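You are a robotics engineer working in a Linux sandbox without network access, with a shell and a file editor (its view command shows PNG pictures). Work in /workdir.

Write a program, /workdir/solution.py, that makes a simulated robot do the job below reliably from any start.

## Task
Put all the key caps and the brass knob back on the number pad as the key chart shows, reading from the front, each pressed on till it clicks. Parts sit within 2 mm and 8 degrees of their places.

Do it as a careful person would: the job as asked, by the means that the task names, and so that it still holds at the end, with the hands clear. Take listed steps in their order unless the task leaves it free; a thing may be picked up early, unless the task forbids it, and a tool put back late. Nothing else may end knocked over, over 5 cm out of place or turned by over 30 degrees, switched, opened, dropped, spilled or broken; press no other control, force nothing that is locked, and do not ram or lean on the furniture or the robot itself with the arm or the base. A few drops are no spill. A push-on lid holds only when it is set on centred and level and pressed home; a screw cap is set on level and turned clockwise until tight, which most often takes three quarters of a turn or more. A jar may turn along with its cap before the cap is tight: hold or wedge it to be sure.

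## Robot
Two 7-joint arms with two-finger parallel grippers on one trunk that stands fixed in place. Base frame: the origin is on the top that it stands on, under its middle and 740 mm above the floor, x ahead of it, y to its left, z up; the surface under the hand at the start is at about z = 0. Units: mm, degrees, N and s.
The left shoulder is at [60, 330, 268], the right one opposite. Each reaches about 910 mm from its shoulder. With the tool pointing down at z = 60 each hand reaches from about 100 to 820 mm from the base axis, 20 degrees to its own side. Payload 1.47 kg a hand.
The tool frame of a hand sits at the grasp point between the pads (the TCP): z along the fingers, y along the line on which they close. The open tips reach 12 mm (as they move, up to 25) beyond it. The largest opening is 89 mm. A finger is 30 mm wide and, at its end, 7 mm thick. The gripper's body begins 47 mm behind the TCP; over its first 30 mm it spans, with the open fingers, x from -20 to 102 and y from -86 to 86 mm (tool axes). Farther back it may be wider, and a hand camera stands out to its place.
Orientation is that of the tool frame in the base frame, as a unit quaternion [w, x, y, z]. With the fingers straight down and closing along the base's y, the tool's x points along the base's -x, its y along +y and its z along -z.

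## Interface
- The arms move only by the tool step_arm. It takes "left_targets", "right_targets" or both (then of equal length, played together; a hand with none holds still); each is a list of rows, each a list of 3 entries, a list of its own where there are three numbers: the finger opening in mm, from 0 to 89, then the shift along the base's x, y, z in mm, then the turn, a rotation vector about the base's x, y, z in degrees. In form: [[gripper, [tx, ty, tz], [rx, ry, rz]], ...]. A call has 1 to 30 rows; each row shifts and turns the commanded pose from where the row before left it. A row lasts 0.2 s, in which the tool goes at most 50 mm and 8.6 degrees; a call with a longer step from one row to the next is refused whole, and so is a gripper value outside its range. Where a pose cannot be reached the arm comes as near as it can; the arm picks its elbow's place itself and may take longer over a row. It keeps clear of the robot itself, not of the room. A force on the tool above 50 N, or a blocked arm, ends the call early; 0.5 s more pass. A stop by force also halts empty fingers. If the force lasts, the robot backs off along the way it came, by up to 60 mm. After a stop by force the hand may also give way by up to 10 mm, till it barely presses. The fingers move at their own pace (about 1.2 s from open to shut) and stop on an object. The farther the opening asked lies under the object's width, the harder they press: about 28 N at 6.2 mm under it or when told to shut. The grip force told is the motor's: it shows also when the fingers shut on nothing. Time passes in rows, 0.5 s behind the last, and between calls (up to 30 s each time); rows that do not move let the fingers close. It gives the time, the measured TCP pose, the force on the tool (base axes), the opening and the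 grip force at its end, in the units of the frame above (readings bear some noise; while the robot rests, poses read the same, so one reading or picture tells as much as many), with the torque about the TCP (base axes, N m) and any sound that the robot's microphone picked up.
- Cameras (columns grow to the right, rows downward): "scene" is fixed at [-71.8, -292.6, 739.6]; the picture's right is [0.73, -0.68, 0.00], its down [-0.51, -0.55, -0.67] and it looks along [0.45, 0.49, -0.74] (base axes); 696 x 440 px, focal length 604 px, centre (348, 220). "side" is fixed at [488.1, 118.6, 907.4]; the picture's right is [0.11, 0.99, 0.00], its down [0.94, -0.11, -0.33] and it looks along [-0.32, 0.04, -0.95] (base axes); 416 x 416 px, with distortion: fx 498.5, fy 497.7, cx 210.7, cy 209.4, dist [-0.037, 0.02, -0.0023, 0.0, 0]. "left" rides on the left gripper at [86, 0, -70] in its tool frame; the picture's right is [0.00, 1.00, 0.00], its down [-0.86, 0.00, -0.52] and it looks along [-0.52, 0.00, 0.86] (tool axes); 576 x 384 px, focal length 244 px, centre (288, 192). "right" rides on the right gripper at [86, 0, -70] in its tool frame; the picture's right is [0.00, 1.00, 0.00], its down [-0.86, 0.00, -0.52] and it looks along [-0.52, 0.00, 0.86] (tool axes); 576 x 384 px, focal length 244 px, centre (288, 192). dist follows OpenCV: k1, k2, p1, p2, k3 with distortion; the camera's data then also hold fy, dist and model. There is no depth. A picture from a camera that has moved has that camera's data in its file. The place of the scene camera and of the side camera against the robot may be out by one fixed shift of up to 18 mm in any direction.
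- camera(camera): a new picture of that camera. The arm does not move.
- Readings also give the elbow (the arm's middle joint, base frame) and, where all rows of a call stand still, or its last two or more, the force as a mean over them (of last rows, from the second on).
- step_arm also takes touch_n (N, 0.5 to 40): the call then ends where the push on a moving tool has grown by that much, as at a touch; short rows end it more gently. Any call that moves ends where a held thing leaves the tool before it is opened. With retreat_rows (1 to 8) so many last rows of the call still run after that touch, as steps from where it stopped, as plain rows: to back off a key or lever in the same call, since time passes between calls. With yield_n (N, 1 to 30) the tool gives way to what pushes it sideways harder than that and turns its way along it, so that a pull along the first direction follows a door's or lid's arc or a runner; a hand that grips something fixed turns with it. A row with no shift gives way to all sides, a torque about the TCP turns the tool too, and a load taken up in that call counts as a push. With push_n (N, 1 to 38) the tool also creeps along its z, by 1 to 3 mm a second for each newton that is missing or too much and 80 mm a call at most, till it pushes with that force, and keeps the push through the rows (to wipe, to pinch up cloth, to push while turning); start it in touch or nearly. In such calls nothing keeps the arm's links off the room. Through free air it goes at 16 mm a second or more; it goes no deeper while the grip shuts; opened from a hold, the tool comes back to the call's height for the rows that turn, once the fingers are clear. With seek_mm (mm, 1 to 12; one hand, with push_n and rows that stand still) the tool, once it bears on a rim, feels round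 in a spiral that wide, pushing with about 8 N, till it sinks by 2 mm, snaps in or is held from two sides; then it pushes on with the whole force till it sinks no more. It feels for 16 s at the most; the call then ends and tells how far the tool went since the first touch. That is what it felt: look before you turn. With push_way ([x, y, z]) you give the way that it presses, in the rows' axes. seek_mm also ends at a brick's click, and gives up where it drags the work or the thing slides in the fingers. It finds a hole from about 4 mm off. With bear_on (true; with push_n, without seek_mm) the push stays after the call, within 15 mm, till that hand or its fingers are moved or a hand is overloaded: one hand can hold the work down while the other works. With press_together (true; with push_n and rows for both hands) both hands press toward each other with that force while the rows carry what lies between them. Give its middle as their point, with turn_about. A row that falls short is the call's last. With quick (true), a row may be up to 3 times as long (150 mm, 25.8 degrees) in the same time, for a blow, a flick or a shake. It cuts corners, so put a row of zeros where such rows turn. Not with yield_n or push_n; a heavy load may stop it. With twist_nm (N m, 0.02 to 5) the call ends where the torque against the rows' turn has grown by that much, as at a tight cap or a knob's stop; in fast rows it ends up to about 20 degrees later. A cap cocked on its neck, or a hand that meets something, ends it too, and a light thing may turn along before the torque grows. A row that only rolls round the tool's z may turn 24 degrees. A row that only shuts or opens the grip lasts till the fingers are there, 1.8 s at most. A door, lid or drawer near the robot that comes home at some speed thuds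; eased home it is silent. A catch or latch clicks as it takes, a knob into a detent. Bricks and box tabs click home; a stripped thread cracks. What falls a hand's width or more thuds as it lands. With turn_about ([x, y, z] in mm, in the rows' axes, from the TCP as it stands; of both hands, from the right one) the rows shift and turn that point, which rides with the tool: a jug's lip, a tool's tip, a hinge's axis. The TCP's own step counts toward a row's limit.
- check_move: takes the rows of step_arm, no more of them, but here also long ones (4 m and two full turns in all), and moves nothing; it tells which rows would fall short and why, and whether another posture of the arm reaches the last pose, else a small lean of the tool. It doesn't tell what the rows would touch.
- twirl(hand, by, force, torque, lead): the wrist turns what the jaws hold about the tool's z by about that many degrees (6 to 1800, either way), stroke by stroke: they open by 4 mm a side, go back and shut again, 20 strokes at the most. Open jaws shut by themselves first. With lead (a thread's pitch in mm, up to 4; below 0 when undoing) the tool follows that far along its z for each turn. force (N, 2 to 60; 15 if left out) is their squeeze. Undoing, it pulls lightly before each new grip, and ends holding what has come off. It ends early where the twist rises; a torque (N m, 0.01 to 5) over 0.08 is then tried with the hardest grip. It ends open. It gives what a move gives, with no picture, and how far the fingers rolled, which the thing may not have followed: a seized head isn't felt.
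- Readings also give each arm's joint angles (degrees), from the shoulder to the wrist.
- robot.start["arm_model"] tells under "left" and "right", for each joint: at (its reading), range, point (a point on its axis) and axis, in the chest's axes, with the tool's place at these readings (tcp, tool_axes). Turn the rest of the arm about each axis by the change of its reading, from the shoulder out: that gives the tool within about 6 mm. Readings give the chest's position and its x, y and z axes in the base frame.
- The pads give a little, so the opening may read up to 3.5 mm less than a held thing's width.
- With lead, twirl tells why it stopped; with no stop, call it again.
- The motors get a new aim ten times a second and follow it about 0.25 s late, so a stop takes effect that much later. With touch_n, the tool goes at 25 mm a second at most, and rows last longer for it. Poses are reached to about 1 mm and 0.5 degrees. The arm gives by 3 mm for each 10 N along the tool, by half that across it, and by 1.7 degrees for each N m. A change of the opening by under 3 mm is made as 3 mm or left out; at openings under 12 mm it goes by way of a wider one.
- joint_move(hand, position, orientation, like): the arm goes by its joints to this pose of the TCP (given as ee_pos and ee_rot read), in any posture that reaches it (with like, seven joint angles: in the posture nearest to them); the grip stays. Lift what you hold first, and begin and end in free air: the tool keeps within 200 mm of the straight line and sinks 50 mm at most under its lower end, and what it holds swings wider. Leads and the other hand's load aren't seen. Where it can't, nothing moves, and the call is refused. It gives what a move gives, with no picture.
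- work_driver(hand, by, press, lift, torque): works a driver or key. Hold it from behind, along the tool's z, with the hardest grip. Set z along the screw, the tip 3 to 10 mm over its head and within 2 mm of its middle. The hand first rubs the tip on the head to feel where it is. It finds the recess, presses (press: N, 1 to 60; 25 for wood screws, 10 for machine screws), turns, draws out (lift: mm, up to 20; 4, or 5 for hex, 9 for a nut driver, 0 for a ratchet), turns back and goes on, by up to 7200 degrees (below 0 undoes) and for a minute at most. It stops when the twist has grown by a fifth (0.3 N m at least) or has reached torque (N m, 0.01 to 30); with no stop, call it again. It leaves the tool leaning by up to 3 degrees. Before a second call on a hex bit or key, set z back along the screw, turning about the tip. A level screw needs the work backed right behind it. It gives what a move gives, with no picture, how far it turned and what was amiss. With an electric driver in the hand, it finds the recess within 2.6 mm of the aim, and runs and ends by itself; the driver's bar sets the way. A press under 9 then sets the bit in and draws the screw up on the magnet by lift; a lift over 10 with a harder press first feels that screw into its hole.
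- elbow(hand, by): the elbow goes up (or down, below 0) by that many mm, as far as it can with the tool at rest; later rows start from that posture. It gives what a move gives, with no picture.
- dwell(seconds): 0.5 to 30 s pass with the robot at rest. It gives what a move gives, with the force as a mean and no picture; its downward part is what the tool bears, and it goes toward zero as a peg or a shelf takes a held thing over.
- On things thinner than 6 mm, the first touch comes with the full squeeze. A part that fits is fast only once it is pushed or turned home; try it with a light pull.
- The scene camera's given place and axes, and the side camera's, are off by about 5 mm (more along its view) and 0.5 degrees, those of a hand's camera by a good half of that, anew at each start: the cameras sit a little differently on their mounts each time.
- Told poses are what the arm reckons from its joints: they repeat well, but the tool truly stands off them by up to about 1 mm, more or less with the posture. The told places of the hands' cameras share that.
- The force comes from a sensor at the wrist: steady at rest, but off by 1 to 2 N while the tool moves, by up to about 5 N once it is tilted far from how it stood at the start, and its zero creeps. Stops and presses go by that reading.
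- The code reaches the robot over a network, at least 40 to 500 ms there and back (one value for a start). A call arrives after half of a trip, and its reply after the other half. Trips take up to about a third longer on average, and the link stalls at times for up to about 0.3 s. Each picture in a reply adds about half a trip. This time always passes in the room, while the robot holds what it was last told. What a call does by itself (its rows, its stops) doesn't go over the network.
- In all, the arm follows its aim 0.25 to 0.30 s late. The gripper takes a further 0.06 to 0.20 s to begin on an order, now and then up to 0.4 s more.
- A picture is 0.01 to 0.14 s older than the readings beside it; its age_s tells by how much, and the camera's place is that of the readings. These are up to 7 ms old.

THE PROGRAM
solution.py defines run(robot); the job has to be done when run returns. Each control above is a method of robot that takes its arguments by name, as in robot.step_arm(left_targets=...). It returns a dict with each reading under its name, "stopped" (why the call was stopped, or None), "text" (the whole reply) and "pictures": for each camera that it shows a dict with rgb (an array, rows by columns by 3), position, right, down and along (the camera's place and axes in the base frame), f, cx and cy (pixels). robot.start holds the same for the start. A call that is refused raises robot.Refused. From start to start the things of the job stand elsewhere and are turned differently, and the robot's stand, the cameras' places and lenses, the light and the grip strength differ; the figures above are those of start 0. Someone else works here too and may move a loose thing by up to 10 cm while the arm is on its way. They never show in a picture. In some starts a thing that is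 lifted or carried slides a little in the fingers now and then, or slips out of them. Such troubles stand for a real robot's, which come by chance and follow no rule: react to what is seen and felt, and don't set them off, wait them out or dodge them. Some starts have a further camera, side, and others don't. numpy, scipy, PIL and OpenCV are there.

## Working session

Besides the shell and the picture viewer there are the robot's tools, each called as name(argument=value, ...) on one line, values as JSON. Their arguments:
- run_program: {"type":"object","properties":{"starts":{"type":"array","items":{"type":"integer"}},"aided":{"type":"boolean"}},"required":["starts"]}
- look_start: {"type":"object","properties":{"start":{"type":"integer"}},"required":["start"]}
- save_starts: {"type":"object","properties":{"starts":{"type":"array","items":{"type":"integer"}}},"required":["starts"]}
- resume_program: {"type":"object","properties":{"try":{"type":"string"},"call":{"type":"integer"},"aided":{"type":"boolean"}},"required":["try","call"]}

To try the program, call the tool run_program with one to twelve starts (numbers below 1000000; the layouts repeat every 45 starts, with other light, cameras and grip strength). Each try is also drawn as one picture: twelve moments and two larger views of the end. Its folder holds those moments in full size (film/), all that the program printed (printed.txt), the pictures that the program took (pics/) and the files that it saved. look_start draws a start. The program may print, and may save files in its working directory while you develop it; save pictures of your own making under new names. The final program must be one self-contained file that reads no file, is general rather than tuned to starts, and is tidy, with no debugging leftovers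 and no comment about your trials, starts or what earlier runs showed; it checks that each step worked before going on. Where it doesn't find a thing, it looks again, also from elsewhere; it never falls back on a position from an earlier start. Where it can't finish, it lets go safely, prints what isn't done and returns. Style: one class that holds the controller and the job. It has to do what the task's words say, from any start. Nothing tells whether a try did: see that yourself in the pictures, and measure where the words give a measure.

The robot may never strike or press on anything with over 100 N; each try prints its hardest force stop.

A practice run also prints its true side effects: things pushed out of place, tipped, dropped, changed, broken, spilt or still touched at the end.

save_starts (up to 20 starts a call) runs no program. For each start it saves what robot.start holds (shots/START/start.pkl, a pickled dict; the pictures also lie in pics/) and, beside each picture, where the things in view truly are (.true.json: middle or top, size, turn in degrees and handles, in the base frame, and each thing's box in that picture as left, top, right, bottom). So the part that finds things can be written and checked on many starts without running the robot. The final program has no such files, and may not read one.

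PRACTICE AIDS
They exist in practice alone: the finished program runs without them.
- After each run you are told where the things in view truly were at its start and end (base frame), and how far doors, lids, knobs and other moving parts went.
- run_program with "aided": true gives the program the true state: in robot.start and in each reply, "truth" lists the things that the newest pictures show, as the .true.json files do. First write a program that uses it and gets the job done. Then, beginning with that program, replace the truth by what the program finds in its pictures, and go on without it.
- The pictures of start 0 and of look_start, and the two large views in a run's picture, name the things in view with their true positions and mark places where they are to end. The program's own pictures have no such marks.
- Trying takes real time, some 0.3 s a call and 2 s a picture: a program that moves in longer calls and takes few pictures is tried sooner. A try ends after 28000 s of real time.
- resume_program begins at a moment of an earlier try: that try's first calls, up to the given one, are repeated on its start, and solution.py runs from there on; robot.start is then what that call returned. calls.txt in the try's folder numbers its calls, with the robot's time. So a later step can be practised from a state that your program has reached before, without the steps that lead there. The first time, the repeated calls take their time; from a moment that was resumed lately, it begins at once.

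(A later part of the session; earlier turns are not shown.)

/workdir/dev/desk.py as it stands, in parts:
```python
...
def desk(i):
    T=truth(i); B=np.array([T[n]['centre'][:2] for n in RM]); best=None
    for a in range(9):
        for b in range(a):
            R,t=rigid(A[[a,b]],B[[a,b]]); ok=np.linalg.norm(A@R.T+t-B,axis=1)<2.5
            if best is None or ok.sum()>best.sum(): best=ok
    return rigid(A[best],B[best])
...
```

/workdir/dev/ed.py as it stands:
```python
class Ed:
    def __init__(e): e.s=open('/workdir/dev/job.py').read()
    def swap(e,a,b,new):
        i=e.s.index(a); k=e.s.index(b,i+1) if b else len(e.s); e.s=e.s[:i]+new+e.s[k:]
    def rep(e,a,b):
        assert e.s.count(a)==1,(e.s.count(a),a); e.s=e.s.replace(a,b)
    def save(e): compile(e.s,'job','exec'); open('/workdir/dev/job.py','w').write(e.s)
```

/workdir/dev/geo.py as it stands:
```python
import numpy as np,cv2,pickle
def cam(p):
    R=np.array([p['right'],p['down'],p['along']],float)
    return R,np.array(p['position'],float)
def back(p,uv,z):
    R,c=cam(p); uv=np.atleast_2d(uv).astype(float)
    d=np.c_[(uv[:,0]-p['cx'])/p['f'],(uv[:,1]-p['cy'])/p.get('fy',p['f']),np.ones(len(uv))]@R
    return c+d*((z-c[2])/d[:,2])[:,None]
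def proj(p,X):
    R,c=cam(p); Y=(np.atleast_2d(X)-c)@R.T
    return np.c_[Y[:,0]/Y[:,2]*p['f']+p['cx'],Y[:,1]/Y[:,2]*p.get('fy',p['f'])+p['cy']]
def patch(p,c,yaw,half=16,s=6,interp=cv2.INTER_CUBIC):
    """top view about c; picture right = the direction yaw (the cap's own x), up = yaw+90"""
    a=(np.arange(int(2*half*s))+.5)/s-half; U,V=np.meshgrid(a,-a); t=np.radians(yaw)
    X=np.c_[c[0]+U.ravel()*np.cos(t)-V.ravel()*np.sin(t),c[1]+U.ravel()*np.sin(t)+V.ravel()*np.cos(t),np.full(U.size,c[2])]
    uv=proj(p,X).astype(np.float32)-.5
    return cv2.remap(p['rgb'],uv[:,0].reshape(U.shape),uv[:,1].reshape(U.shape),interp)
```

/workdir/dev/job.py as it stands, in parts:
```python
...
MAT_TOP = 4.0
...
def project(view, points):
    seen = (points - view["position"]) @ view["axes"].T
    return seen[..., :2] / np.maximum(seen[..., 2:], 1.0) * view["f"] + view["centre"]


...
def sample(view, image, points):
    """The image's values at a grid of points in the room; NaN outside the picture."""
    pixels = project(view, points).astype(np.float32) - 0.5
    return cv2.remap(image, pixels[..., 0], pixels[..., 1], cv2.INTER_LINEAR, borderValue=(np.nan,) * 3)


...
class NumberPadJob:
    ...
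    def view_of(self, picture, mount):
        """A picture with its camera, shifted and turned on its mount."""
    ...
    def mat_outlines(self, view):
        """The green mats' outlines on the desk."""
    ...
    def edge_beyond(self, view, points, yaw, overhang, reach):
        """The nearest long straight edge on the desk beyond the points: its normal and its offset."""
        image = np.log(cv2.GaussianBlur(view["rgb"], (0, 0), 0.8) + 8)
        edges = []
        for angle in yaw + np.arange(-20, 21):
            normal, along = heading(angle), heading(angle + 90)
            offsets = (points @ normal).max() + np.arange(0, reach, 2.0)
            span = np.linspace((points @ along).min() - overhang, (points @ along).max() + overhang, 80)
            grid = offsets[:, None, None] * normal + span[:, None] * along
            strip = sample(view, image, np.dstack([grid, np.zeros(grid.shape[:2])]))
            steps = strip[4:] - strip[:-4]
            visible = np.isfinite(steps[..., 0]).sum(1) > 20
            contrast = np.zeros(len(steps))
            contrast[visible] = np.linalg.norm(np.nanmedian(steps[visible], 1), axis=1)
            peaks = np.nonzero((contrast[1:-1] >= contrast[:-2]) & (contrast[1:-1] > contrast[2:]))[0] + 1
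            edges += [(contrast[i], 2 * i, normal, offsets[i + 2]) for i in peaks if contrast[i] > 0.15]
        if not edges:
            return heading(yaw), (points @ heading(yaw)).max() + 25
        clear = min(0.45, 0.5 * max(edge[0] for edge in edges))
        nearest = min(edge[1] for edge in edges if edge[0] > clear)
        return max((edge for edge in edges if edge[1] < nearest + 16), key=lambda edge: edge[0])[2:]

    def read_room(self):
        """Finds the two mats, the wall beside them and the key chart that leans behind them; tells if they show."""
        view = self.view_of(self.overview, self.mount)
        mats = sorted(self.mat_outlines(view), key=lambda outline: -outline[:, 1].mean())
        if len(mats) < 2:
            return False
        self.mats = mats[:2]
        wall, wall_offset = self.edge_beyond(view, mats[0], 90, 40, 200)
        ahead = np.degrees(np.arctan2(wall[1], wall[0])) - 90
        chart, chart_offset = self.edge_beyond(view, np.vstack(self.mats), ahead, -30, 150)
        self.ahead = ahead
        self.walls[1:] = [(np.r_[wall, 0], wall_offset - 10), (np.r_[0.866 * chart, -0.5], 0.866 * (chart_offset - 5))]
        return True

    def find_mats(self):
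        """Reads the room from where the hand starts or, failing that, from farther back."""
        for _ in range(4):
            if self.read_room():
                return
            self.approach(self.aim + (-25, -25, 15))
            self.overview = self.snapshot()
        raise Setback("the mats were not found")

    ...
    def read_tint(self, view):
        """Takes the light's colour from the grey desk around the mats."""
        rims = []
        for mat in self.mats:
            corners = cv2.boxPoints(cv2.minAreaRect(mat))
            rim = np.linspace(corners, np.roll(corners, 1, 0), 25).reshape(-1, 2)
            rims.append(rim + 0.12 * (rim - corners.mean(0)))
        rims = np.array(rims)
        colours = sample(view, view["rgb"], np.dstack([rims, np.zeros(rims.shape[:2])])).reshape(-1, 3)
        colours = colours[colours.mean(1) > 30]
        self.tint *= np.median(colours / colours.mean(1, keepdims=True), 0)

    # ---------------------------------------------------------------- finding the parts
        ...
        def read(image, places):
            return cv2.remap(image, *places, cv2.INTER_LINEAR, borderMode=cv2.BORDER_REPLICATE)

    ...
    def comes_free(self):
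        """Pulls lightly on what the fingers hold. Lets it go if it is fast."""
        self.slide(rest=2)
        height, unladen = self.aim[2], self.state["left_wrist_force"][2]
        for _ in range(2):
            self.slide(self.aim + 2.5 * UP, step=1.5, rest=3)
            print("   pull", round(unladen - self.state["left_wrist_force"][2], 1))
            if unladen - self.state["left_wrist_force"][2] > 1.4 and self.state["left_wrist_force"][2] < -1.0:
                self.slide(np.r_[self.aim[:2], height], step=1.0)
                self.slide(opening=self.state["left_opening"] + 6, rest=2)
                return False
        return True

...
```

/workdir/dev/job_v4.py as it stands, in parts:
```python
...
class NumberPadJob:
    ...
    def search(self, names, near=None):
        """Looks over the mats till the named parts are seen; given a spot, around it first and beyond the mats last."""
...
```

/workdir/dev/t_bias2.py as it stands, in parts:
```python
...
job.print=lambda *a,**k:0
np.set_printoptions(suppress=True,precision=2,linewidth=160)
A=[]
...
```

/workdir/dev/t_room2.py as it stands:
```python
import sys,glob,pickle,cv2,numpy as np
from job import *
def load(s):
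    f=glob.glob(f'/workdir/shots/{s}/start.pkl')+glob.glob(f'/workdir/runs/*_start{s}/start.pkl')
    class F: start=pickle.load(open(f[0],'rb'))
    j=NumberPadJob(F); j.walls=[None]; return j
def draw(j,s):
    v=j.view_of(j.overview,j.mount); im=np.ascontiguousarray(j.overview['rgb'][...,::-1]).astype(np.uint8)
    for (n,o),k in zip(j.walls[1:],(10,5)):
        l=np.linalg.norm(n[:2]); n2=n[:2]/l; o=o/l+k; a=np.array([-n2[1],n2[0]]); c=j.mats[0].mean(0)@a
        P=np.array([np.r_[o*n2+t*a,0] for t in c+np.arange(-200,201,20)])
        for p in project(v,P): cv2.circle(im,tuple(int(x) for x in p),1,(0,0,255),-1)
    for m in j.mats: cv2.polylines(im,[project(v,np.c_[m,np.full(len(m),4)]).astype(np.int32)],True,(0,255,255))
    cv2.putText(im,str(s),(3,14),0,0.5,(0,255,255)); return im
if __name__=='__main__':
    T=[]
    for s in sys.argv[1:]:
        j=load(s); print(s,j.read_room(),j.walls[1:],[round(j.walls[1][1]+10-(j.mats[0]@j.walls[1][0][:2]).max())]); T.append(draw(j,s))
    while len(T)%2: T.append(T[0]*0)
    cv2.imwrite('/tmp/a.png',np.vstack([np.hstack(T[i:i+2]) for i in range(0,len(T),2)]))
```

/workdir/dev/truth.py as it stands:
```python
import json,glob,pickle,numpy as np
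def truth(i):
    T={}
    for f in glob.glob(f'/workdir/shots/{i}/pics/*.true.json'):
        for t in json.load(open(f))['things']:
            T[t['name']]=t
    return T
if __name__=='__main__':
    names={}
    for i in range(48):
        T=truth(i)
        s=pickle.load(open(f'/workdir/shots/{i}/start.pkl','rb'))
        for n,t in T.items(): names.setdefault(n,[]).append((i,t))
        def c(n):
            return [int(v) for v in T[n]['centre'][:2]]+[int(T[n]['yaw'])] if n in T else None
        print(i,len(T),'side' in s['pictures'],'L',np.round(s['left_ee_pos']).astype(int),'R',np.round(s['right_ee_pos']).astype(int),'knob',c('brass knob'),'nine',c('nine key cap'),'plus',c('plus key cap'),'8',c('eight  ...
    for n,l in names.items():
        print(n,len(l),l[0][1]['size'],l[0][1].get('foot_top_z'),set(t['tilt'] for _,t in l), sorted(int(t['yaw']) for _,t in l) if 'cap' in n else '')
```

View /tmp/a.png

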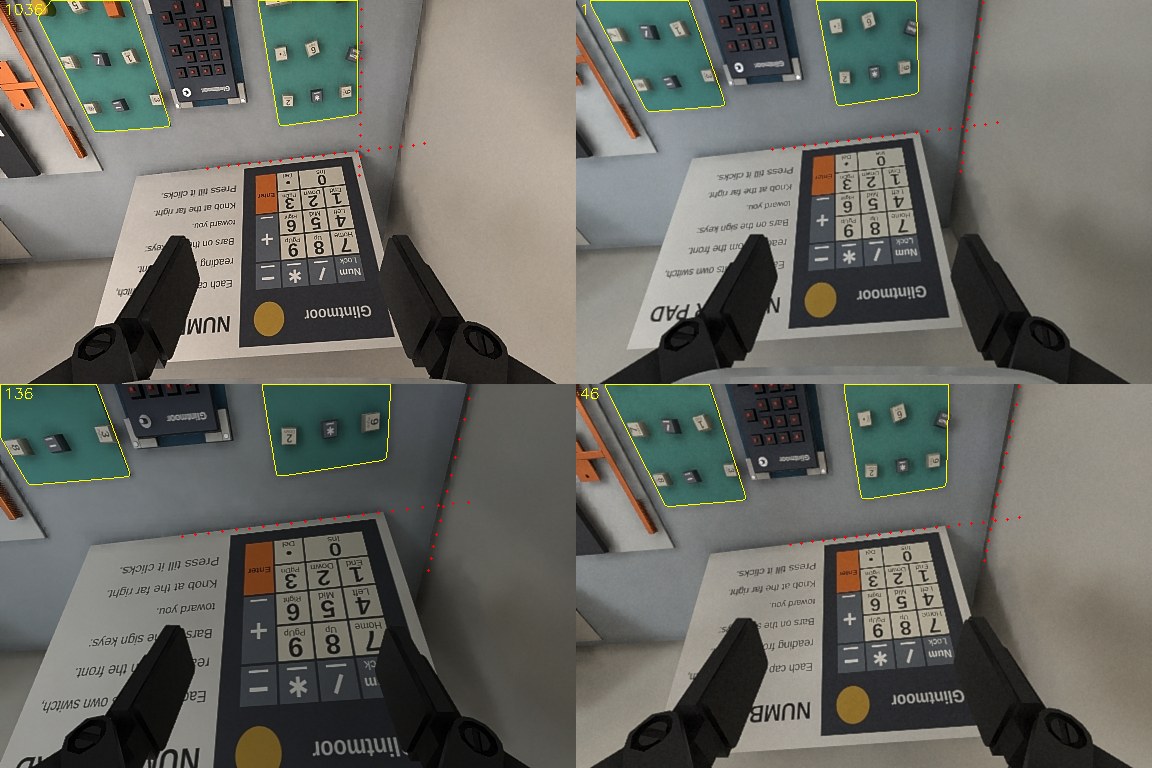

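save_starts(starts=[5000,5001,5002,5003,5004,5005,5006,5007,5008,5009,5010,5011,5012,5013,5014,5015,5016,5017,5018,5019])

```text
shots/5000: start.pkl, pics/000_scene.true.json, pics/000_right.true.json, pics/000_left.true.json, pics/000_side.true.json
shots/5001: start.pkl, pics/000_scene.true.json, pics/000_right.true.json, pics/000_left.true.json, pics/000_side.true.json
shots/5002: start.pkl, pics/000_scene.true.json, pics/000_right.true.json, pics/000_left.true.json, pics/000_side.true.json
shots/5003: start.pkl, pics/000_scene.true.json, pics/000_right.true.json, pics/000_left.true.json, pics/000_side.true.json
shots/5004: start.pkl, pics/000_scene.true.json, pics/000_right.true.json, pics/000_left.true.json, pics/000_side.true.json
shots/5005: start.pkl, pics/000_scene.true.json, pics/000_right.true.json, pics/000_left.true.json, pics/000_side.true.json
shots/5006: start.pkl, pics/000_scene.true.json, pics/000_right.true.json, pics/000_left.true.json, pics/000_side.true.json
shots/5007: start.pkl, pics/000_scene.true.json, pics/000_right.true.json, pics/000_left.true.json, pics/000_side.true.json
shots/5008: start.pkl, pics/000_scene.true.json, pics/000_right.true.json, pics/000_left.true.json, pics/000_side.true.json
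shots/5009: start.pkl, pics/000_scene.true.json, pics/000_right.true.json, pics/000_left.true.json, pics/000_side.true.json
shots/5010: start.pkl, pics/000_scene.true.json, pics/000_right.true.json, pics/000_left.true.json, pics/000_side.true.json
shots/5011: start.pkl, pics/000_scene.true.json, pics/000_right.true.json, pics/000_left.true.json, pics/000_side.true.json
shots/5012: start.pkl, pics/000_scene.true.json, pics/000_right.true.json, pics/000_left.true.json, pics/000_side.true.json
shots/5013: start.pkl, pics/000_scene.true.json, pics/000_right.true.json, pics/000_left.true.json, pics/000_side.true.json
shots/5014: start.pkl, pics/000_scene.true.json, pics/000_right.true.json, pics/000_left.true.json, pics/000_side.true.json
shots/5015: start.pkl, pics/000_scene.true.json, pics/000_right.true.json, pics/000_left.true.json, pics/000_side.true.json
shots/5016: start.pkl, pics/000_scene.true.json, pics/000_right.true.json, pics/000_left.true.json, pics/000_side.true.json
shots/5017: start.pkl, pics/000_scene.true.json, pics/000_right.true.json, pics/000_left.true.json, pics/000_side.true.json
shots/5018: start.pkl, pics/000_scene.true.json, pics/000_right.true.json, pics/000_left.true.json, pics/000_side.true.json
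shots/5019: start.pkl, pics/000_scene.true.json, pics/000_right.true.json, pics/000_left.true.json, pics/000_side.true.json
```

save_starts(starts=[5020,5021,5022,5023,5024,5025,5026,5027,5028,5029,5030,5031,5032,5033,5034,5035,5036,5037,5038,5039])

```text
shots/5020: start.pkl, pics/000_scene.true.json, pics/000_right.true.json, pics/000_left.true.json, pics/000_side.true.json
shots/5021: start.pkl, pics/000_scene.true.json, pics/000_right.true.json, pics/000_left.true.json, pics/000_side.true.json
shots/5022: start.pkl, pics/000_scene.true.json, pics/000_right.true.json, pics/000_left.true.json, pics/000_side.true.json
shots/5023: start.pkl, pics/000_scene.true.json, pics/000_right.true.json, pics/000_left.true.json, pics/000_side.true.json
shots/5024: start.pkl, pics/000_scene.true.json, pics/000_right.true.json, pics/000_left.true.json, pics/000_side.true.json
shots/5025: start.pkl, pics/000_scene.true.json, pics/000_right.true.json, pics/000_left.true.json, pics/000_side.true.json
shots/5026: start.pkl, pics/000_scene.true.json, pics/000_right.true.json, pics/000_left.true.json, pics/000_side.true.json
shots/5027: start.pkl, pics/000_scene.true.json, pics/000_right.true.json, pics/000_left.true.json, pics/000_side.true.json
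shots/5028: start.pkl, pics/000_scene.true.json, pics/000_right.true.json, pics/000_left.true.json, pics/000_side.true.json
shots/5029: start.pkl, pics/000_scene.true.json, pics/000_right.true.json, pics/000_left.true.json, pics/000_side.true.json
shots/5030: start.pkl, pics/000_scene.true.json, pics/000_right.true.json, pics/000_left.true.json, pics/000_side.true.json
shots/5031: start.pkl, pics/000_scene.true.json, pics/000_right.true.json, pics/000_left.true.json, pics/000_side.true.json
shots/5032: start.pkl, pics/000_scene.true.json, pics/000_right.true.json, pics/000_left.true.json, pics/000_side.true.json
shots/5033: start.pkl, pics/000_scene.true.json, pics/000_right.true.json, pics/000_left.true.json, pics/000_side.true.json
shots/5034: start.pkl, pics/000_scene.true.json, pics/000_right.true.json, pics/000_left.true.json, pics/000_side.true.json
shots/5035: start.pkl, pics/000_scene.true.json, pics/000_right.true.json, pics/000_left.true.json, pics/000_side.true.json
shots/5036: start.pkl, pics/000_scene.true.json, pics/000_right.true.json, pics/000_left.true.json, pics/000_side.true.json
shots/5037: start.pkl, pics/000_scene.true.json, pics/000_right.true.json, pics/000_left.true.json, pics/000_side.true.json
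shots/5038: start.pkl, pics/000_scene.true.json, pics/000_right.true.json, pics/000_left.true.json, pics/000_side.true.json
shots/5039: start.pkl, pics/000_scene.true.json, pics/000_right.true.json, pics/000_left.true.json, pics/000_side.true.json
```

save_starts(starts=[5040,5041,5042,5043,5044,5045,5046,5047,5048,5049,5050,5051,5052,5053,5054,5055,5056,5057,5058,5059])

```text
shots/5040: start.pkl, pics/000_scene.true.json, pics/000_right.true.json, pics/000_left.true.json, pics/000_side.true.json
shots/5041: start.pkl, pics/000_scene.true.json, pics/000_right.true.json, pics/000_left.true.json, pics/000_side.true.json
shots/5042: start.pkl, pics/000_scene.true.json, pics/000_right.true.json, pics/000_left.true.json, pics/000_side.true.json
shots/5043: start.pkl, pics/000_scene.true.json, pics/000_right.true.json, pics/000_left.true.json, pics/000_side.true.json
shots/5044: start.pkl, pics/000_scene.true.json, pics/000_right.true.json, pics/000_left.true.json, pics/000_side.true.json
shots/5045: start.pkl, pics/000_scene.true.json, pics/000_right.true.json, pics/000_left.true.json, pics/000_side.true.json
shots/5046: start.pkl, pics/000_scene.true.json, pics/000_right.true.json, pics/000_left.true.json, pics/000_side.true.json
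shots/5047: start.pkl, pics/000_scene.true.json, pics/000_right.true.json, pics/000_left.true.json, pics/000_side.true.json
shots/5048: start.pkl, pics/000_scene.true.json, pics/000_right.true.json, pics/000_left.true.json, pics/000_side.true.json
shots/5049: start.pkl, pics/000_scene.true.json, pics/000_right.true.json, pics/000_left.true.json, pics/000_side.true.json
shots/5050: start.pkl, pics/000_scene.true.json, pics/000_right.true.json, pics/000_left.true.json, pics/000_side.true.json
shots/5051: start.pkl, pics/000_scene.true.json, pics/000_right.true.json, pics/000_left.true.json, pics/000_side.true.json
shots/5052: start.pkl, pics/000_scene.true.json, pics/000_right.true.json, pics/000_left.true.json, pics/000_side.true.json
shots/5053: start.pkl, pics/000_scene.true.json, pics/000_right.true.json, pics/000_left.true.json, pics/000_side.true.json
shots/5054: start.pkl, pics/000_scene.true.json, pics/000_right.true.json, pics/000_left.true.json, pics/000_side.true.json
shots/5055: start.pkl, pics/000_scene.true.json, pics/000_right.true.json, pics/000_left.true.json, pics/000_side.true.json
shots/5056: start.pkl, pics/000_scene.true.json, pics/000_right.true.json, pics/000_left.true.json, pics/000_side.true.json
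shots/5057: start.pkl, pics/000_scene.true.json, pics/000_right.true.json, pics/000_left.true.json, pics/000_side.true.json
shots/5058: start.pkl, pics/000_scene.true.json, pics/000_right.true.json, pics/000_left.true.json, pics/000_side.true.json
shots/5059: start.pkl, pics/000_scene.true.json, pics/000_right.true.json, pics/000_left.true.json, pics/000_side.true.json
```

save_starts(starts=[5060,5061,5062,5063,5064,5065,5066,5067,5068,5069,5070,5071,5072,5073,5074,5075,5076,5077,5078,5079])

```text
shots/5060: start.pkl, pics/000_scene.true.json, pics/000_right.true.json, pics/000_left.true.json, pics/000_side.true.json
shots/5061: start.pkl, pics/000_scene.true.json, pics/000_right.true.json, pics/000_left.true.json, pics/000_side.true.json
shots/5062: start.pkl, pics/000_scene.true.json, pics/000_right.true.json, pics/000_left.true.json, pics/000_side.true.json
shots/5063: start.pkl, pics/000_scene.true.json, pics/000_right.true.json, pics/000_left.true.json, pics/000_side.true.json
shots/5064: start.pkl, pics/000_scene.true.json, pics/000_right.true.json, pics/000_left.true.json, pics/000_side.true.json
shots/5065: start.pkl, pics/000_scene.true.json, pics/000_right.true.json, pics/000_left.true.json, pics/000_side.true.json
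shots/5066: start.pkl, pics/000_scene.true.json, pics/000_right.true.json, pics/000_left.true.json, pics/000_side.true.json
shots/5067: start.pkl, pics/000_scene.true.json, pics/000_right.true.json, pics/000_left.true.json, pics/000_side.true.json
shots/5068: start.pkl, pics/000_scene.true.json, pics/000_right.true.json, pics/000_left.true.json, pics/000_side.true.json
shots/5069: start.pkl, pics/000_scene.true.json, pics/000_right.true.json, pics/000_left.true.json, pics/000_side.true.json
shots/5070: start.pkl, pics/000_scene.true.json, pics/000_right.true.json, pics/000_left.true.json, pics/000_side.true.json
shots/5071: start.pkl, pics/000_scene.true.json, pics/000_right.true.json, pics/000_left.true.json, pics/000_side.true.json
shots/5072: start.pkl, pics/000_scene.true.json, pics/000_right.true.json, pics/000_left.true.json, pics/000_side.true.json
shots/5073: start.pkl, pics/000_scene.true.json, pics/000_right.true.json, pics/000_left.true.json, pics/000_side.true.json
shots/5074: start.pkl, pics/000_scene.true.json, pics/000_right.true.json, pics/000_left.true.json, pics/000_side.true.json
shots/5075: start.pkl, pics/000_scene.true.json, pics/000_right.true.json, pics/000_left.true.json, pics/000_side.true.json
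shots/5076: start.pkl, pics/000_scene.true.json, pics/000_right.true.json, pics/000_left.true.json, pics/000_side.true.json
shots/5077: start.pkl, pics/000_scene.true.json, pics/000_right.true.json, pics/000_left.true.json, pics/000_side.true.json
shots/5078: start.pkl, pics/000_scene.true.json, pics/000_right.true.json, pics/000_left.true.json, pics/000_side.true.json
shots/5079: start.pkl, pics/000_scene.true.json, pics/000_right.true.json, pics/000_left.true.json, pics/000_side.true.json
```

save_starts(starts=[5080,5081,5082,5083,5084,5085,5086,5087,5088,5089,5090,5091,5092,5093,5094,5095,5096,5097,5098,5099])

```text
shots/5080: start.pkl, pics/000_scene.true.json, pics/000_right.true.json, pics/000_left.true.json, pics/000_side.true.json
shots/5081: start.pkl, pics/000_scene.true.json, pics/000_right.true.json, pics/000_left.true.json, pics/000_side.true.json
shots/5082: start.pkl, pics/000_scene.true.json, pics/000_right.true.json, pics/000_left.true.json, pics/000_side.true.json
shots/5083: start.pkl, pics/000_scene.true.json, pics/000_right.true.json, pics/000_left.true.json, pics/000_side.true.json
shots/5084: start.pkl, pics/000_scene.true.json, pics/000_right.true.json, pics/000_left.true.json, pics/000_side.true.json
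shots/5085: start.pkl, pics/000_scene.true.json, pics/000_right.true.json, pics/000_left.true.json, pics/000_side.true.json
shots/5086: start.pkl, pics/000_scene.true.json, pics/000_right.true.json, pics/000_left.true.json, pics/000_side.true.json
shots/5087: start.pkl, pics/000_scene.true.json, pics/000_right.true.json, pics/000_left.true.json, pics/000_side.true.json
shots/5088: start.pkl, pics/000_scene.true.json, pics/000_right.true.json, pics/000_left.true.json, pics/000_side.true.json
shots/5089: start.pkl, pics/000_scene.true.json, pics/000_right.true.json, pics/000_left.true.json, pics/000_side.true.json
shots/5090: start.pkl, pics/000_scene.true.json, pics/000_right.true.json, pics/000_left.true.json, pics/000_side.true.json
shots/5091: start.pkl, pics/000_scene.true.json, pics/000_right.true.json, pics/000_left.true.json, pics/000_side.true.json
shots/5092: start.pkl, pics/000_scene.true.json, pics/000_right.true.json, pics/000_left.true.json, pics/000_side.true.json
shots/5093: start.pkl, pics/000_scene.true.json, pics/000_right.true.json, pics/000_left.true.json, pics/000_side.true.json
shots/5094: start.pkl, pics/000_scene.true.json, pics/000_right.true.json, pics/000_left.true.json, pics/000_side.true.json
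shots/5095: start.pkl, pics/000_scene.true.json, pics/000_right.true.json, pics/000_left.true.json, pics/000_side.true.json
shots/5096: start.pkl, pics/000_scene.true.json, pics/000_right.true.json, pics/000_left.true.json, pics/000_side.true.json
shots/5097: start.pkl, pics/000_scene.true.json, pics/000_right.true.json, pics/000_left.true.json, pics/000_side.true.json
shots/5098: start.pkl, pics/000_scene.true.json, pics/000_right.true.json, pics/000_left.true.json, pics/000_side.true.json
shots/5099: start.pkl, pics/000_scene.true.json, pics/000_right.true.json, pics/000_left.true.json, pics/000_side.true.json
```

```bash
cd /workdir/dev && cat > t_room3.py <<'E'
import sys,glob,json,pickle,cv2,numpy as np,re,warnings
from job import *
from desk import desk
from t_room2 import draw
class F: start=pickle.load(open('/workdir/shots/0/start.pkl','rb'))
files={int(re.search(r'(\d+)/pics',f)[1]):f for f in glob.glob('/workdir/runs/*/pics/000_left.png')+glob.glob('/workdir/shots/*/pics/000_left.png')}
def pic(f):
    p={k:np.array(v) if isinstance(v,list) else v for k,v in json.load(open(f[:-4]+'.json')).items()}; p['rgb']=cv2.imread(f)[...,::-1]; return p
D={i:desk(i) for i in range(45)}
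if __name__=='__main__':
  j=NumberPadJob(F); A=[]; T=[]
  for s,f in sorted(files.items()):
    j.overview=pic(f); j.walls=[None]
    if j.overview['position'][2]<230: continue
    if not j.read_room(): print(s,'no mats',end='; '); continue
    R,t=D[s%45]; (n,d),(m,e)=j.walls[1:]
    w=[500+d-n[:2]@(R@[x,500]+t) for x in (150,400)]; c=[450+e/.866-m[:2]@(R@[450,y]+t)/.866 for y in (50,350)]
    A.append((s,*w,*c,d+10-(j.mats[0]@n[:2]).max(),e/.866+5-(np.vstack(j.mats)@m[:2]/.866).max())); T.append(cv2.imencode('.jpg',draw(j,s))[1])
  A=np.array(A); dev=A[:,1:5]-np.median(A[:,1:5],0); np.set_printoptions(suppress=True,precision=0)
  print('\n',len(A),np.median(A[:,1:5],0)); print(np.percentile(np.c_[dev,A[:,5:]],[0,1,5,50,95,99,100],axis=0).T)
  bad=np.argsort(-np.abs(dev).max(1))
  for i in bad[:8]: print(int(A[i,0]),dev[i],A[i,5:])
  T=[cv2.resize(cv2.imdecode(T[i],1),None,fx=.75,fy=.75) for i in bad[:6]]; cv2.imwrite('/tmp/a.png',np.vstack([np.hstack(T[:3]),np.hstack(T[3:])]))
E
time python t_room3.py
```

```text
 245 [520. 525. 500. 496.]
[[-104.  -18.  -10.    0.    7.    9.   12.]
 [ -89.  -14.   -6.    0.    5.    7.    9.]
 [ -55.  -38.  -30.    0.   38.   52.   53.]
 [-126.  -87.  -32.    0.   23.   35.   36.]
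 [   6.   38.   44.   80.  104.  113.  114.]
 [   6.    6.   24.   48.   86.   98.  128.]]
5094 [   8.    1.  -39. -126.] [74.  6.]
5004 [   7.    0.  -37. -125.] [74.  6.]
5049 [   5.   -2.  -37. -124.] [74.  6.]
1036 [-104.  -88.   34.   17.] [ 6. 64.]
5072 [-37. -89.  -7. -30.] [ 6. 50.]
160 [ -2.  -2. -55.  -0.] [112.   6.]
5018 [ 0. -1. 53. 36.] [38. 92.]
1013 [ 4.  3. 52. 35.] [38. 92.]
real	0m23.374s
user	0m21.837s
sys	0m1.061s
```

View /tmp/a.png

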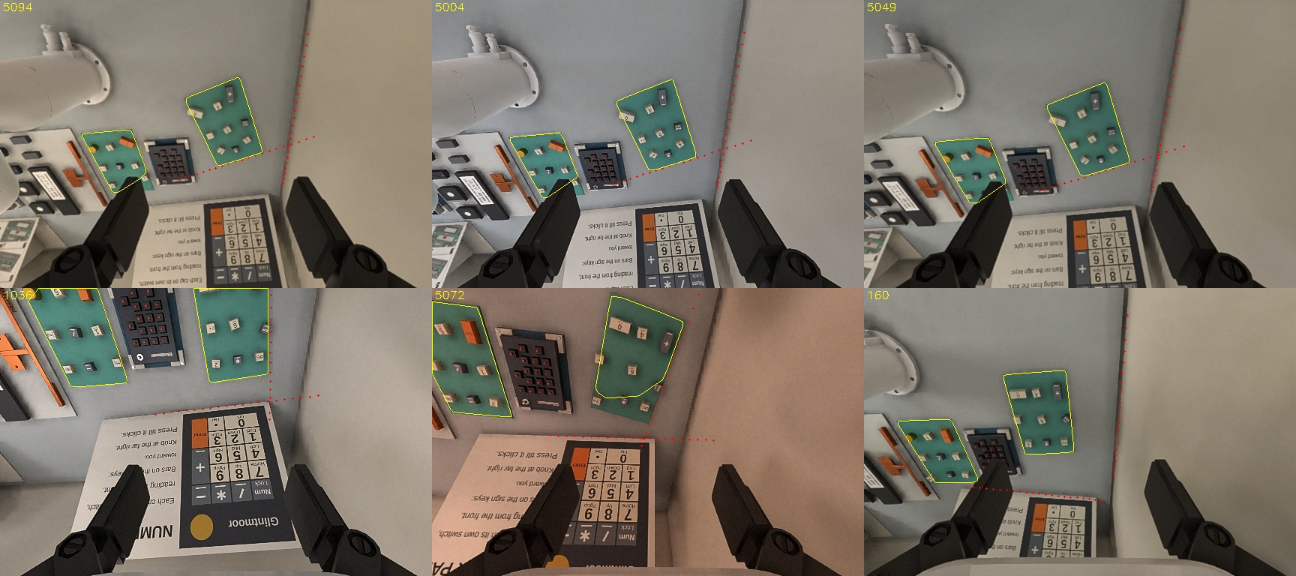

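```bash
cd /workdir/dev && sed -n '/def red_spots/,/def find_pad/p' job.py; sed -n '/self.mount, self.pad = fit/,/def measure_pad/p' job.py; sed -n '/^def sample/,/^def correlate(/p' job.py; grep -n "self.ahead\|self.tint\|read_tint" job.py
```

```text
    def red_spots(self, view):
        """Pixel centres of the switches' red stems."""
        red, green, blue = cv2.split(cv2.GaussianBlur(view["rgb"], (0, 0), 0.6))
        redness = red - np.maximum(green, blue)
        mask = (redness > 12) & (green < 0.62 * red) & (green - blue < 0.3 * redness)
        count, labels, boxes, _ = cv2.connectedComponentsWithStats(mask.astype(np.uint8))
        spots = []
        for label, (x, y, width, height, area) in enumerate(boxes):
            if 5 < area < 500 and x > 2 and y > 2:
                patch = redness[y - 2:y + height + 2, x - 2:x + width + 2]
                weights = np.clip((patch / np.percentile(redness[labels == label], 90) - 0.25) / 0.3, 0, 1)
                moments = cv2.moments(weights)
                spots.append(np.array([moments["m10"], moments["m01"]]) / moments["m00"] + (x - 1.5, y - 1.5))
        return np.reshape(spots, (-1, 2))

    def on_pad(self, places, height, pad=None):
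        """Room coordinates of places on the pad, which is given as x, y, rise and yaw."""
        pad = self.pad if pad is None else pad
        places = np.array(places, float)
        points = np.concatenate([places, np.broadcast_to(height, places.shape[:-1])[..., None]], -1)
        return points @ turn("z", pad[3]).T + pad[:3]

    def is_over_pad(self, point):
        return (np.abs((point - self.pad[:3]) @ turn("z", self.pad[3]))[:2] < (80, 55)).all()

    def match_stems(self, view):
        """The pad's pose from the pattern of its bare stems, or None."""
        spots = unproject(view, self.red_spots(view), STEM_MIDDLE)[:, :2]
        seats = np.array(list(SEATS.values()))
        best, pose = 11, None
        for yaw in self.ahead + np.arange(-45, 46, 2) if len(spots) else []:
            origins = spots[:, None] - seats @ turn("z", yaw)[:2, :2].T
            origins = origins.reshape(-1, 2)
            votes = np.maximum(0, 1 - np.sum((origins[:, None] - origins) ** 2, 2) / 36).sum(1)
            if votes.max() > best:
                best, pose = votes.max(), np.r_[origins[votes.argmax()], 0, yaw]
        return pose

    def find_pad(self):
        self.mount, self.pad = fit.x[:6], np.r_[fit.x[6:8], rise, fit.x[8]]
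        self.read_room()
        for picture, _, _ in sights:
            self.widen_mats(self.view_of(picture, self.mount))
        self.read_tint(self.view_of(sights[0][0], self.mount))
        print("   calib", np.round(fit.x, 2), np.round(rises, 2), np.sqrt(np.mean(fit.fun ** 2)).round(2), [len(s[1]) for s in sights])

    def measure_pad(self, view):
def sample(view, image, points):
    """The image's values at a grid of points in the room; NaN outside the picture."""
    pixels = project(view, points).astype(np.float32) - 0.5
    return cv2.remap(image, pixels[..., 0], pixels[..., 1], cv2.INTER_LINEAR, borderValue=(np.nan,) * 3)


def top_view(view, image, centre, yaw, size, scale):
    """The level plane through centre as seen from above, with yaw pointing right; scale in pixels a mm."""
    across, down = ((np.arange(round(mm * scale)) - (round(mm * scale) - 1) / 2) / scale for mm in size)
    right, up = np.r_[heading(yaw), 0], np.r_[heading(yaw + 90), 0]
    return np.nan_to_num(sample(view, image, centre + across[:, None] * right - down[:, None, None] * up))


def has_colour(rgb, name):
    """Which pixels have the colour of a part."""
    low_hue, high_hue, palest, deepest = COLOURS[name]
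    return cv2.inRange(cv2.cvtColor(rgb, cv2.COLOR_RGB2HSV), (low_hue, palest, 12.0), (high_hue, deepest, 999.0)) > 0


def correlate(image, pattern):
233:        self.ahead = 0.0
237:        self.tint = np.ones(3, np.float32)
510:        rgb = picture["rgb"] / self.tint
585:        self.ahead = ahead
606:    def read_tint(self, view):
616:        self.tint *= np.median(colours / colours.mean(1, keepdims=True), 0)
800:            foreign &= (rgb * self.tint).max(2) < 245
943:        for yaw in self.ahead + np.arange(-45, 46, 2) if len(spots) else []:
1000:        self.read_tint(self.view_of(sights[0][0], self.mount))
```

```bash
cd /workdir/dev && cp job.py job_v10.py && python - <<'E'
from ed import Ed
e=Ed()
e.rep('''def correlate(image, pattern):''','''def colour_cast(rgb):
    """The usual shares of red, green and blue in those pixels that are not dark."""
    colours = rgb.reshape(-1, 3).astype(np.float32)
    colours = colours[colours.mean(1) > 30]
    return np.median(colours / colours.mean(1, keepdims=True), 0)


def correlate(image, pattern):''')
e.rep('''        self.tint = np.ones(3, np.float32)
''','''        self.tint = colour_cast(self.overview["rgb"])
''')
e.rep('''        colours = sample(view, view["rgb"], np.dstack([rims, np.zeros(rims.shape[:2])])).reshape(-1, 3)
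        colours = colours[colours.mean(1) > 30]
        self.tint *= np.median(colours / colours.mean(1, keepdims=True), 0)
''','''        self.tint *= colour_cast(sample(view, view["rgb"], np.dstack([rims, np.zeros(rims.shape[:2])])))
''')
e.rep('''        """The nearest long straight edge on the desk beyond the points: its normal and its offset."""
        image = np.log(cv2.GaussianBlur(view["rgb"], (0, 0), 0.8) + 8)
''','''        """The nearest long straight edge on the desk beyond the points, other than a mat's: its normal and offset."""
        image = np.log(cv2.GaussianBlur(view["rgb"], (0, 0), 0.8) + 8)
        rims = [project(view, np.c_[mat, np.full(len(mat), MAT_TOP)]).astype(np.int32) for mat in self.mats]
        cv2.polylines(image, rims, True, (np.nan,) * 3, 6)
''')
e.rep('''        view = self.view_of(self.overview, self.mount)
        mats = sorted(self.mat_outlines(view), key=lambda outline: -outline[:, 1].mean())
        if len(mats) < 2:
            return False
        self.mats = mats[:2]
''','''        for _ in range(2):
            view = self.view_of(self.overview, self.mount)
            mats = sorted(self.mat_outlines(view), key=lambda outline: -outline[:, 1].mean())
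            if len(mats) < 2:
                return False
            self.mats = mats[:2]
            self.read_tint(view)
''')
e.save()
s=open('t_room3.py').read()
s=s.replace("j.walls=[None]\n","j.walls=[None]; j.tint=colour_cast(j.overview['rgb']); t0=j.tint.copy()\n").replace(".max())); T.append",".max(),*t0,*j.tint,*map(cv2.contourArea,j.mats))); T.append")
s=s.replace("dev=A[:,1:5]-np.median(A[:,1:5],0);","dev=A[:,1:5]-np.median(A[:,1:5],0); dev[:,2:]=[a[3:5]-np.median(A[A[:,0]%45==a[0]%45,3:5],0) for a in A];").replace("precision=0","precision=2").replace("dev[i],A[i,5:])","dev[i].round(),A[i,5:7].round())")
open('t_room3.py','w').write(s)
E
python t_room3.py; python lint.py
```

```text
27 no mats; 41 no mats; 55 no mats; 142 no mats; 5002 no mats; 5021 no mats; 5066 no mats; 5067 no mats; 5085 no mats; 5090 no mats; 
 235 [519.72 524.72 501.17 497.43]
[[  -18.41   -14.7    -11.03     0.       6.85     8.58    10.83]
 [  -16.88   -10.48    -6.29     0.       5.3      6.76     8.71]
 [  -15.04   -11.9     -6.95     0.      11.95    17.02    21.78]
 [  -14.18    -9.55    -5.55     0.      10.67    17.99    25.25]
 [   38.      38.      45.4     80.     104.     113.32   114.  ]
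 [    6.      16.68    24.      48.      82.      93.32   114.  ]
 [    0.97     0.98     1.       1.05     1.11     1.16     1.23]
 [    0.97     0.99     1.       1.02     1.03     1.04     1.05]
 [    0.81     0.85     0.88     0.94     0.99     1.01     1.02]
 [    0.92     0.93     0.95     1.       1.05     1.1      1.17]
 [    0.96     0.99     1.       1.01     1.03     1.03     1.04]
 [    0.85     0.9      0.93     0.99     1.05     1.06     1.07]
 [ 4839.76  7419.29 11314.4  28044.25 29539.66 29702.66 29984.92]
 [ 4028.94  5614.08 10488.5  26323.02 29275.67 30005.24 30678.73]]
19 [ 4.  6. 15. 25.] [58. 92.]
1046 [ 5.  3.  8. 23.] [68. 54.]
5026 [ 2. -0. 22. 17.] [104.  68.]
5071 [ 6.  4. 20.  9.] [102.  82.]
1037 [-3. -2. 10. 19.] [60. 88.]
139 [-18.   5.   1.   2.] [94. 24.]
5079 [-18.   2.  11.   5.] [82. 30.]
69 [ 2. -7. 17. 12.] [74. 46.]
undefined attrs set() unused {'run'}
undefined set() unused {'PITCH', 'run'}
lines 1570 long [1010, 1118, 1264]
```

View /tmp/a.png

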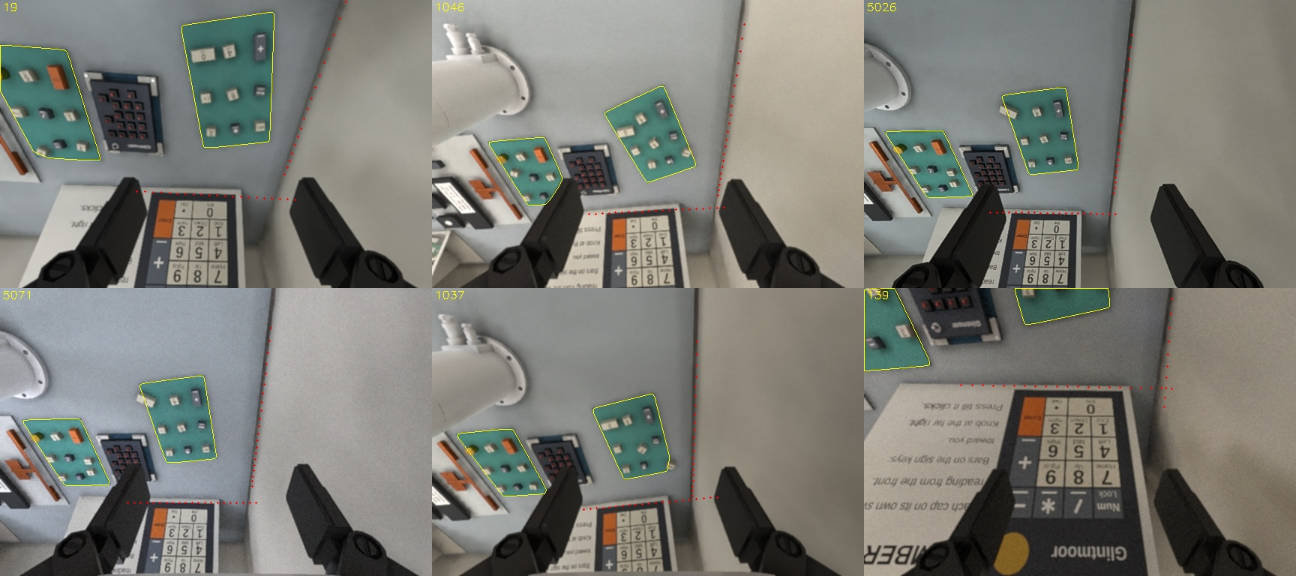

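```bash
cd /workdir/dev && cat > t_room4.py <<'E'
from t_room3 import *
np.set_printoptions(suppress=True,precision=2)
j=NumberPadJob(F); T=[]
for s in (27,41,55,142,5002,5021,5066,5067,5085,5090):
    j.overview=pic(files[s]); j.walls=[None]; j.tint=colour_cast(j.overview['rgb']); t0=j.tint.copy(); j.read_room(); v=j.view_of(j.overview,j.mount)
    print(s,t0,j.tint,[int(cv2.contourArea(m)) for m in j.mat_outlines(v)])
    red, green, blue = cv2.split(cv2.GaussianBlur(v["rgb"], (0, 0), 1))
    teal = (green > 1.22 * red + 3) & (blue > red + 0.25 * (green - red)) & (green > blue)
    im=np.clip(v['rgb'][...,::-1],0,255).astype(np.uint8); im[teal,2]=255; T.append(cv2.resize(im,None,fx=.6,fy=.6))
cv2.imwrite('/tmp/a.png',np.vstack([np.hstack(T[:3]),np.hstack(T[3:6])]))
# colours of mats and desk, untinted and tinted
M=[]
for s,f in sorted(files.items()):
    j.overview=pic(f); j.walls=[None]; j.tint=np.ones(3,np.float32)
    if j.overview['position'][2]<230: continue
    if not j.read_room(): print(s,'no mats'); continue
    v=j.view_of(j.overview,j.mount); m=np.zeros(v['grey'].shape,np.uint8)
    for o in j.mats: cv2.fillPoly(m,[project(v,np.c_[o,np.full(len(o),4)]).astype(np.int32)],1)
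    c=np.median(v['rgb'][m>0],0); r=c*j.tint; M.append((c[1]/c[0],(c[2]-c[0])/(c[1]-c[0]),r[1]/r[0],(r[2]-r[0])/(r[1]-r[0]),c[1]))
print(np.percentile(M,[0,1,5,50,95,99,100],axis=0).T)
E
python t_room4.py
```

```text
27 [1.04 1.01 0.95] [1.04 1.01 0.95] [12724]
41 [1.08 1.02 0.91] [1.08 1.02 0.91] [8099]
55 [1.04 1.02 0.94] [1.04 1.02 0.94] [15895]
142 [1.09 1.02 0.89] [1.09 1.02 0.89] [11569]
5002 [1.09 1.01 0.9 ] [1.09 1.01 0.9 ] [15450]
5021 [1.1  1.01 0.89] [1.1  1.01 0.89] [12957]
5066 [1.05 1.02 0.93] [1.05 1.02 0.93] [12508]
5067 [1.04 1.02 0.94] [1.04 1.02 0.94] [19658]
5085 [1.08 1.02 0.9 ] [1.08 1.02 0.9 ] [13397]
5090 [1.05 1.04 0.91] [1.05 1.04 0.91] [16002]
[[  1.44   1.48   1.52   1.59   1.64   1.66   1.67]
 [  0.71   0.72   0.74   0.78   0.81   0.82   0.82]
 [  1.28   1.4    1.49   1.6    1.71   1.76   1.79]
 [  0.16   0.42   0.54   0.72   0.91   0.95   0.96]
 [ 74.69  76.37  80.57 100.89 127.45 139.02 151.12]]
```

View /tmp/a.png

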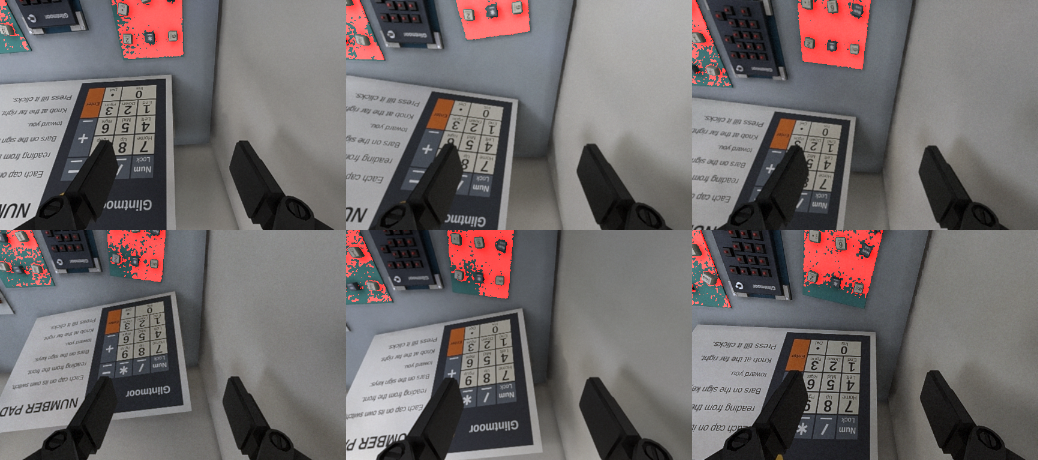

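```bash
cd /workdir/dev && cp job_v10.py job.py && python - <<'E'
from ed import Ed
e=Ed()
e.rep('''        """The nearest long straight edge on the desk beyond the points: its normal and its offset."""
        image = np.log(cv2.GaussianBlur(view["rgb"], (0, 0), 0.8) + 8)
''','''        """The nearest long straight edge on the desk beyond the points, other than a mat's: its normal and offset."""
        image = np.log(cv2.GaussianBlur(view["rgb"], (0, 0), 0.8) + 8)
        rims = [project(view, np.c_[mat, np.full(len(mat), MAT_TOP)]).astype(np.int32) for mat in self.mats]
        cv2.polylines(image, rims, True, (np.nan,) * 3, 6)
''')
e.rep('''        view = self.view_of(self.overview, self.mount)
        mats = sorted(self.mat_outlines(view), key=lambda outline: -outline[:, 1].mean())
        if len(mats) < 2:
            return False
        self.mats = mats[:2]
''','''        view = self.view_of(self.overview, self.mount)
        for _ in range(3):
            mats = sorted(self.mat_outlines(view), key=lambda outline: -outline[:, 1].mean())
            if len(mats) < 2:
                return False
            self.mats = mats[:2]
            self.read_tint(view)
            view = self.view_of(self.overview, self.mount)
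''')
e.rep('''        """Reads the room from where the hand starts or, failing that, from farther back."""
        for _ in range(4):
            if self.read_room():
                return
''','''        """Reads the room, in white, warm or cool light, from where the hand is or, failing that, from farther back."""
        for _ in range(4):
            for warmth in (0, 0.1, -0.07):
                self.tint = np.float32([1 + warmth, 1, 1 - warmth])
                if self.read_room():
                    return
''')
e.save()
s=open('t_room3.py').read()
s=s.replace("j.tint=colour_cast(j.overview['rgb']); t0=j.tint.copy()","t0=(); j.overview['rgb']=np.clip(j.overview['rgb']*np.array(eval(sys.argv[1])),0,255).astype(np.uint8)")
s=s.replace("if not j.read_room(): print(s,'no mats',end='; '); continue","try: j.find_mats()\n    except AttributeError: print(s,'no mats',end='; '); continue").replace("bad[:8]","bad[:4]").replace("np.c_[dev,A[:,5:]]","np.c_[dev,A[:,5:7]]").replace("precision=2","precision=0")
open('t_room3.py','w').write(s)
E
python t_room3.py 1.06,1,0.94; python t_room3.py 0.95,1,1.05;  python t_room3.py 0.7,0.7,0.7; python t_room3.py 1,1,1; python lint.py
```

```text
 245 [520. 525. 502. 497.]
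[[-18. -14. -10.   0.   7.   9.  13.]
 [-17. -11.  -6.   0.   5.   6.   9.]
 [-20. -14.  -7.   0.   9.  15.  20.]
 [-23. -12.  -6.   0.   9.  18.  25.]
 [ 38.  38.  44.  80. 104. 113. 114.]
 [  6.  18.  24.  48.  82.  93. 114.]]
19 [ 4.  6. 15. 25.] [58. 92.]
1046 [ 5.  3.  8. 23.] [68. 54.]
106 [  5.  -2. -11. -23.] [62. 44.]
5071 [ 6.  4. 20.  9.] [102.  82.]

 245 [520. 525. 502. 497.]
[[-18. -14. -10.   0.   7.   9.  13.]
 [-17. -11.  -6.   0.   5.   6.   9.]
 [-19. -14.  -7.   0.  10.  16.  22.]
 [-21. -12.  -6.   0.   9.  16.  23.]
 [ 38.  38.  44.  80. 104. 113. 114.]
 [ 16.  18.  24.  48.  82.  93. 114.]]
1046 [ 5.  3.  7. 23.] [68. 54.]
5026 [ 3. -0. 22. 17.] [104.  68.]
106 [  5.  -2. -16. -21.] [62. 44.]
5071 [ 7.  4. 20.  9.] [102.  82.]
5066 no mats; 
 244 [520. 525. 501. 497.]
[[-18. -14.  -9.   0.   7.   9.  11.]
 [-15. -10.  -6.  -0.   5.   7.   9.]
 [-19. -11.  -7.   0.  10.  18.  19.]
 [-42. -11.  -6.   0.  11.  17.  24.]
 [ 38.  38.  46.  80. 104. 113. 114.]
 [  6.  13.  24.  48.  82.  95. 114.]]
5065 [ -7.  -3.  11. -42.] [114.  25.]
19 [ 4.  6. 19. 24.] [58. 96.]
106 [  5.  -2. -11. -23.] [62. 46.]
1046 [ 5.  3.  6. 22.] [68. 54.]

 245 [520. 525. 501. 497.]
[[-18. -14. -10.   0.   7.   9.  11.]
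 [-17. -11.  -6.   0.   5.   6.   9.]
 [-20. -13.  -7.   0.  10.  17.  22.]
 [-22. -11.  -6.   0.  10.  18.  25.]
 [ 38.  38.  44.  80. 104. 113. 114.]
 [  6.  18.  24.  48.  82.  93. 114.]]
19 [ 4.  6. 15. 25.] [58. 92.]
1046 [ 5.  3.  8. 23.] [68. 54.]
5026 [ 2. -0. 22. 17.] [104.  68.]
106 [  5.  -2. -11. -22.] [62. 44.]
undefined attrs set() unused {'run'}
undefined set() unused {'PITCH', 'run'}
lines 1568 long [1008, 1116, 1262]
```

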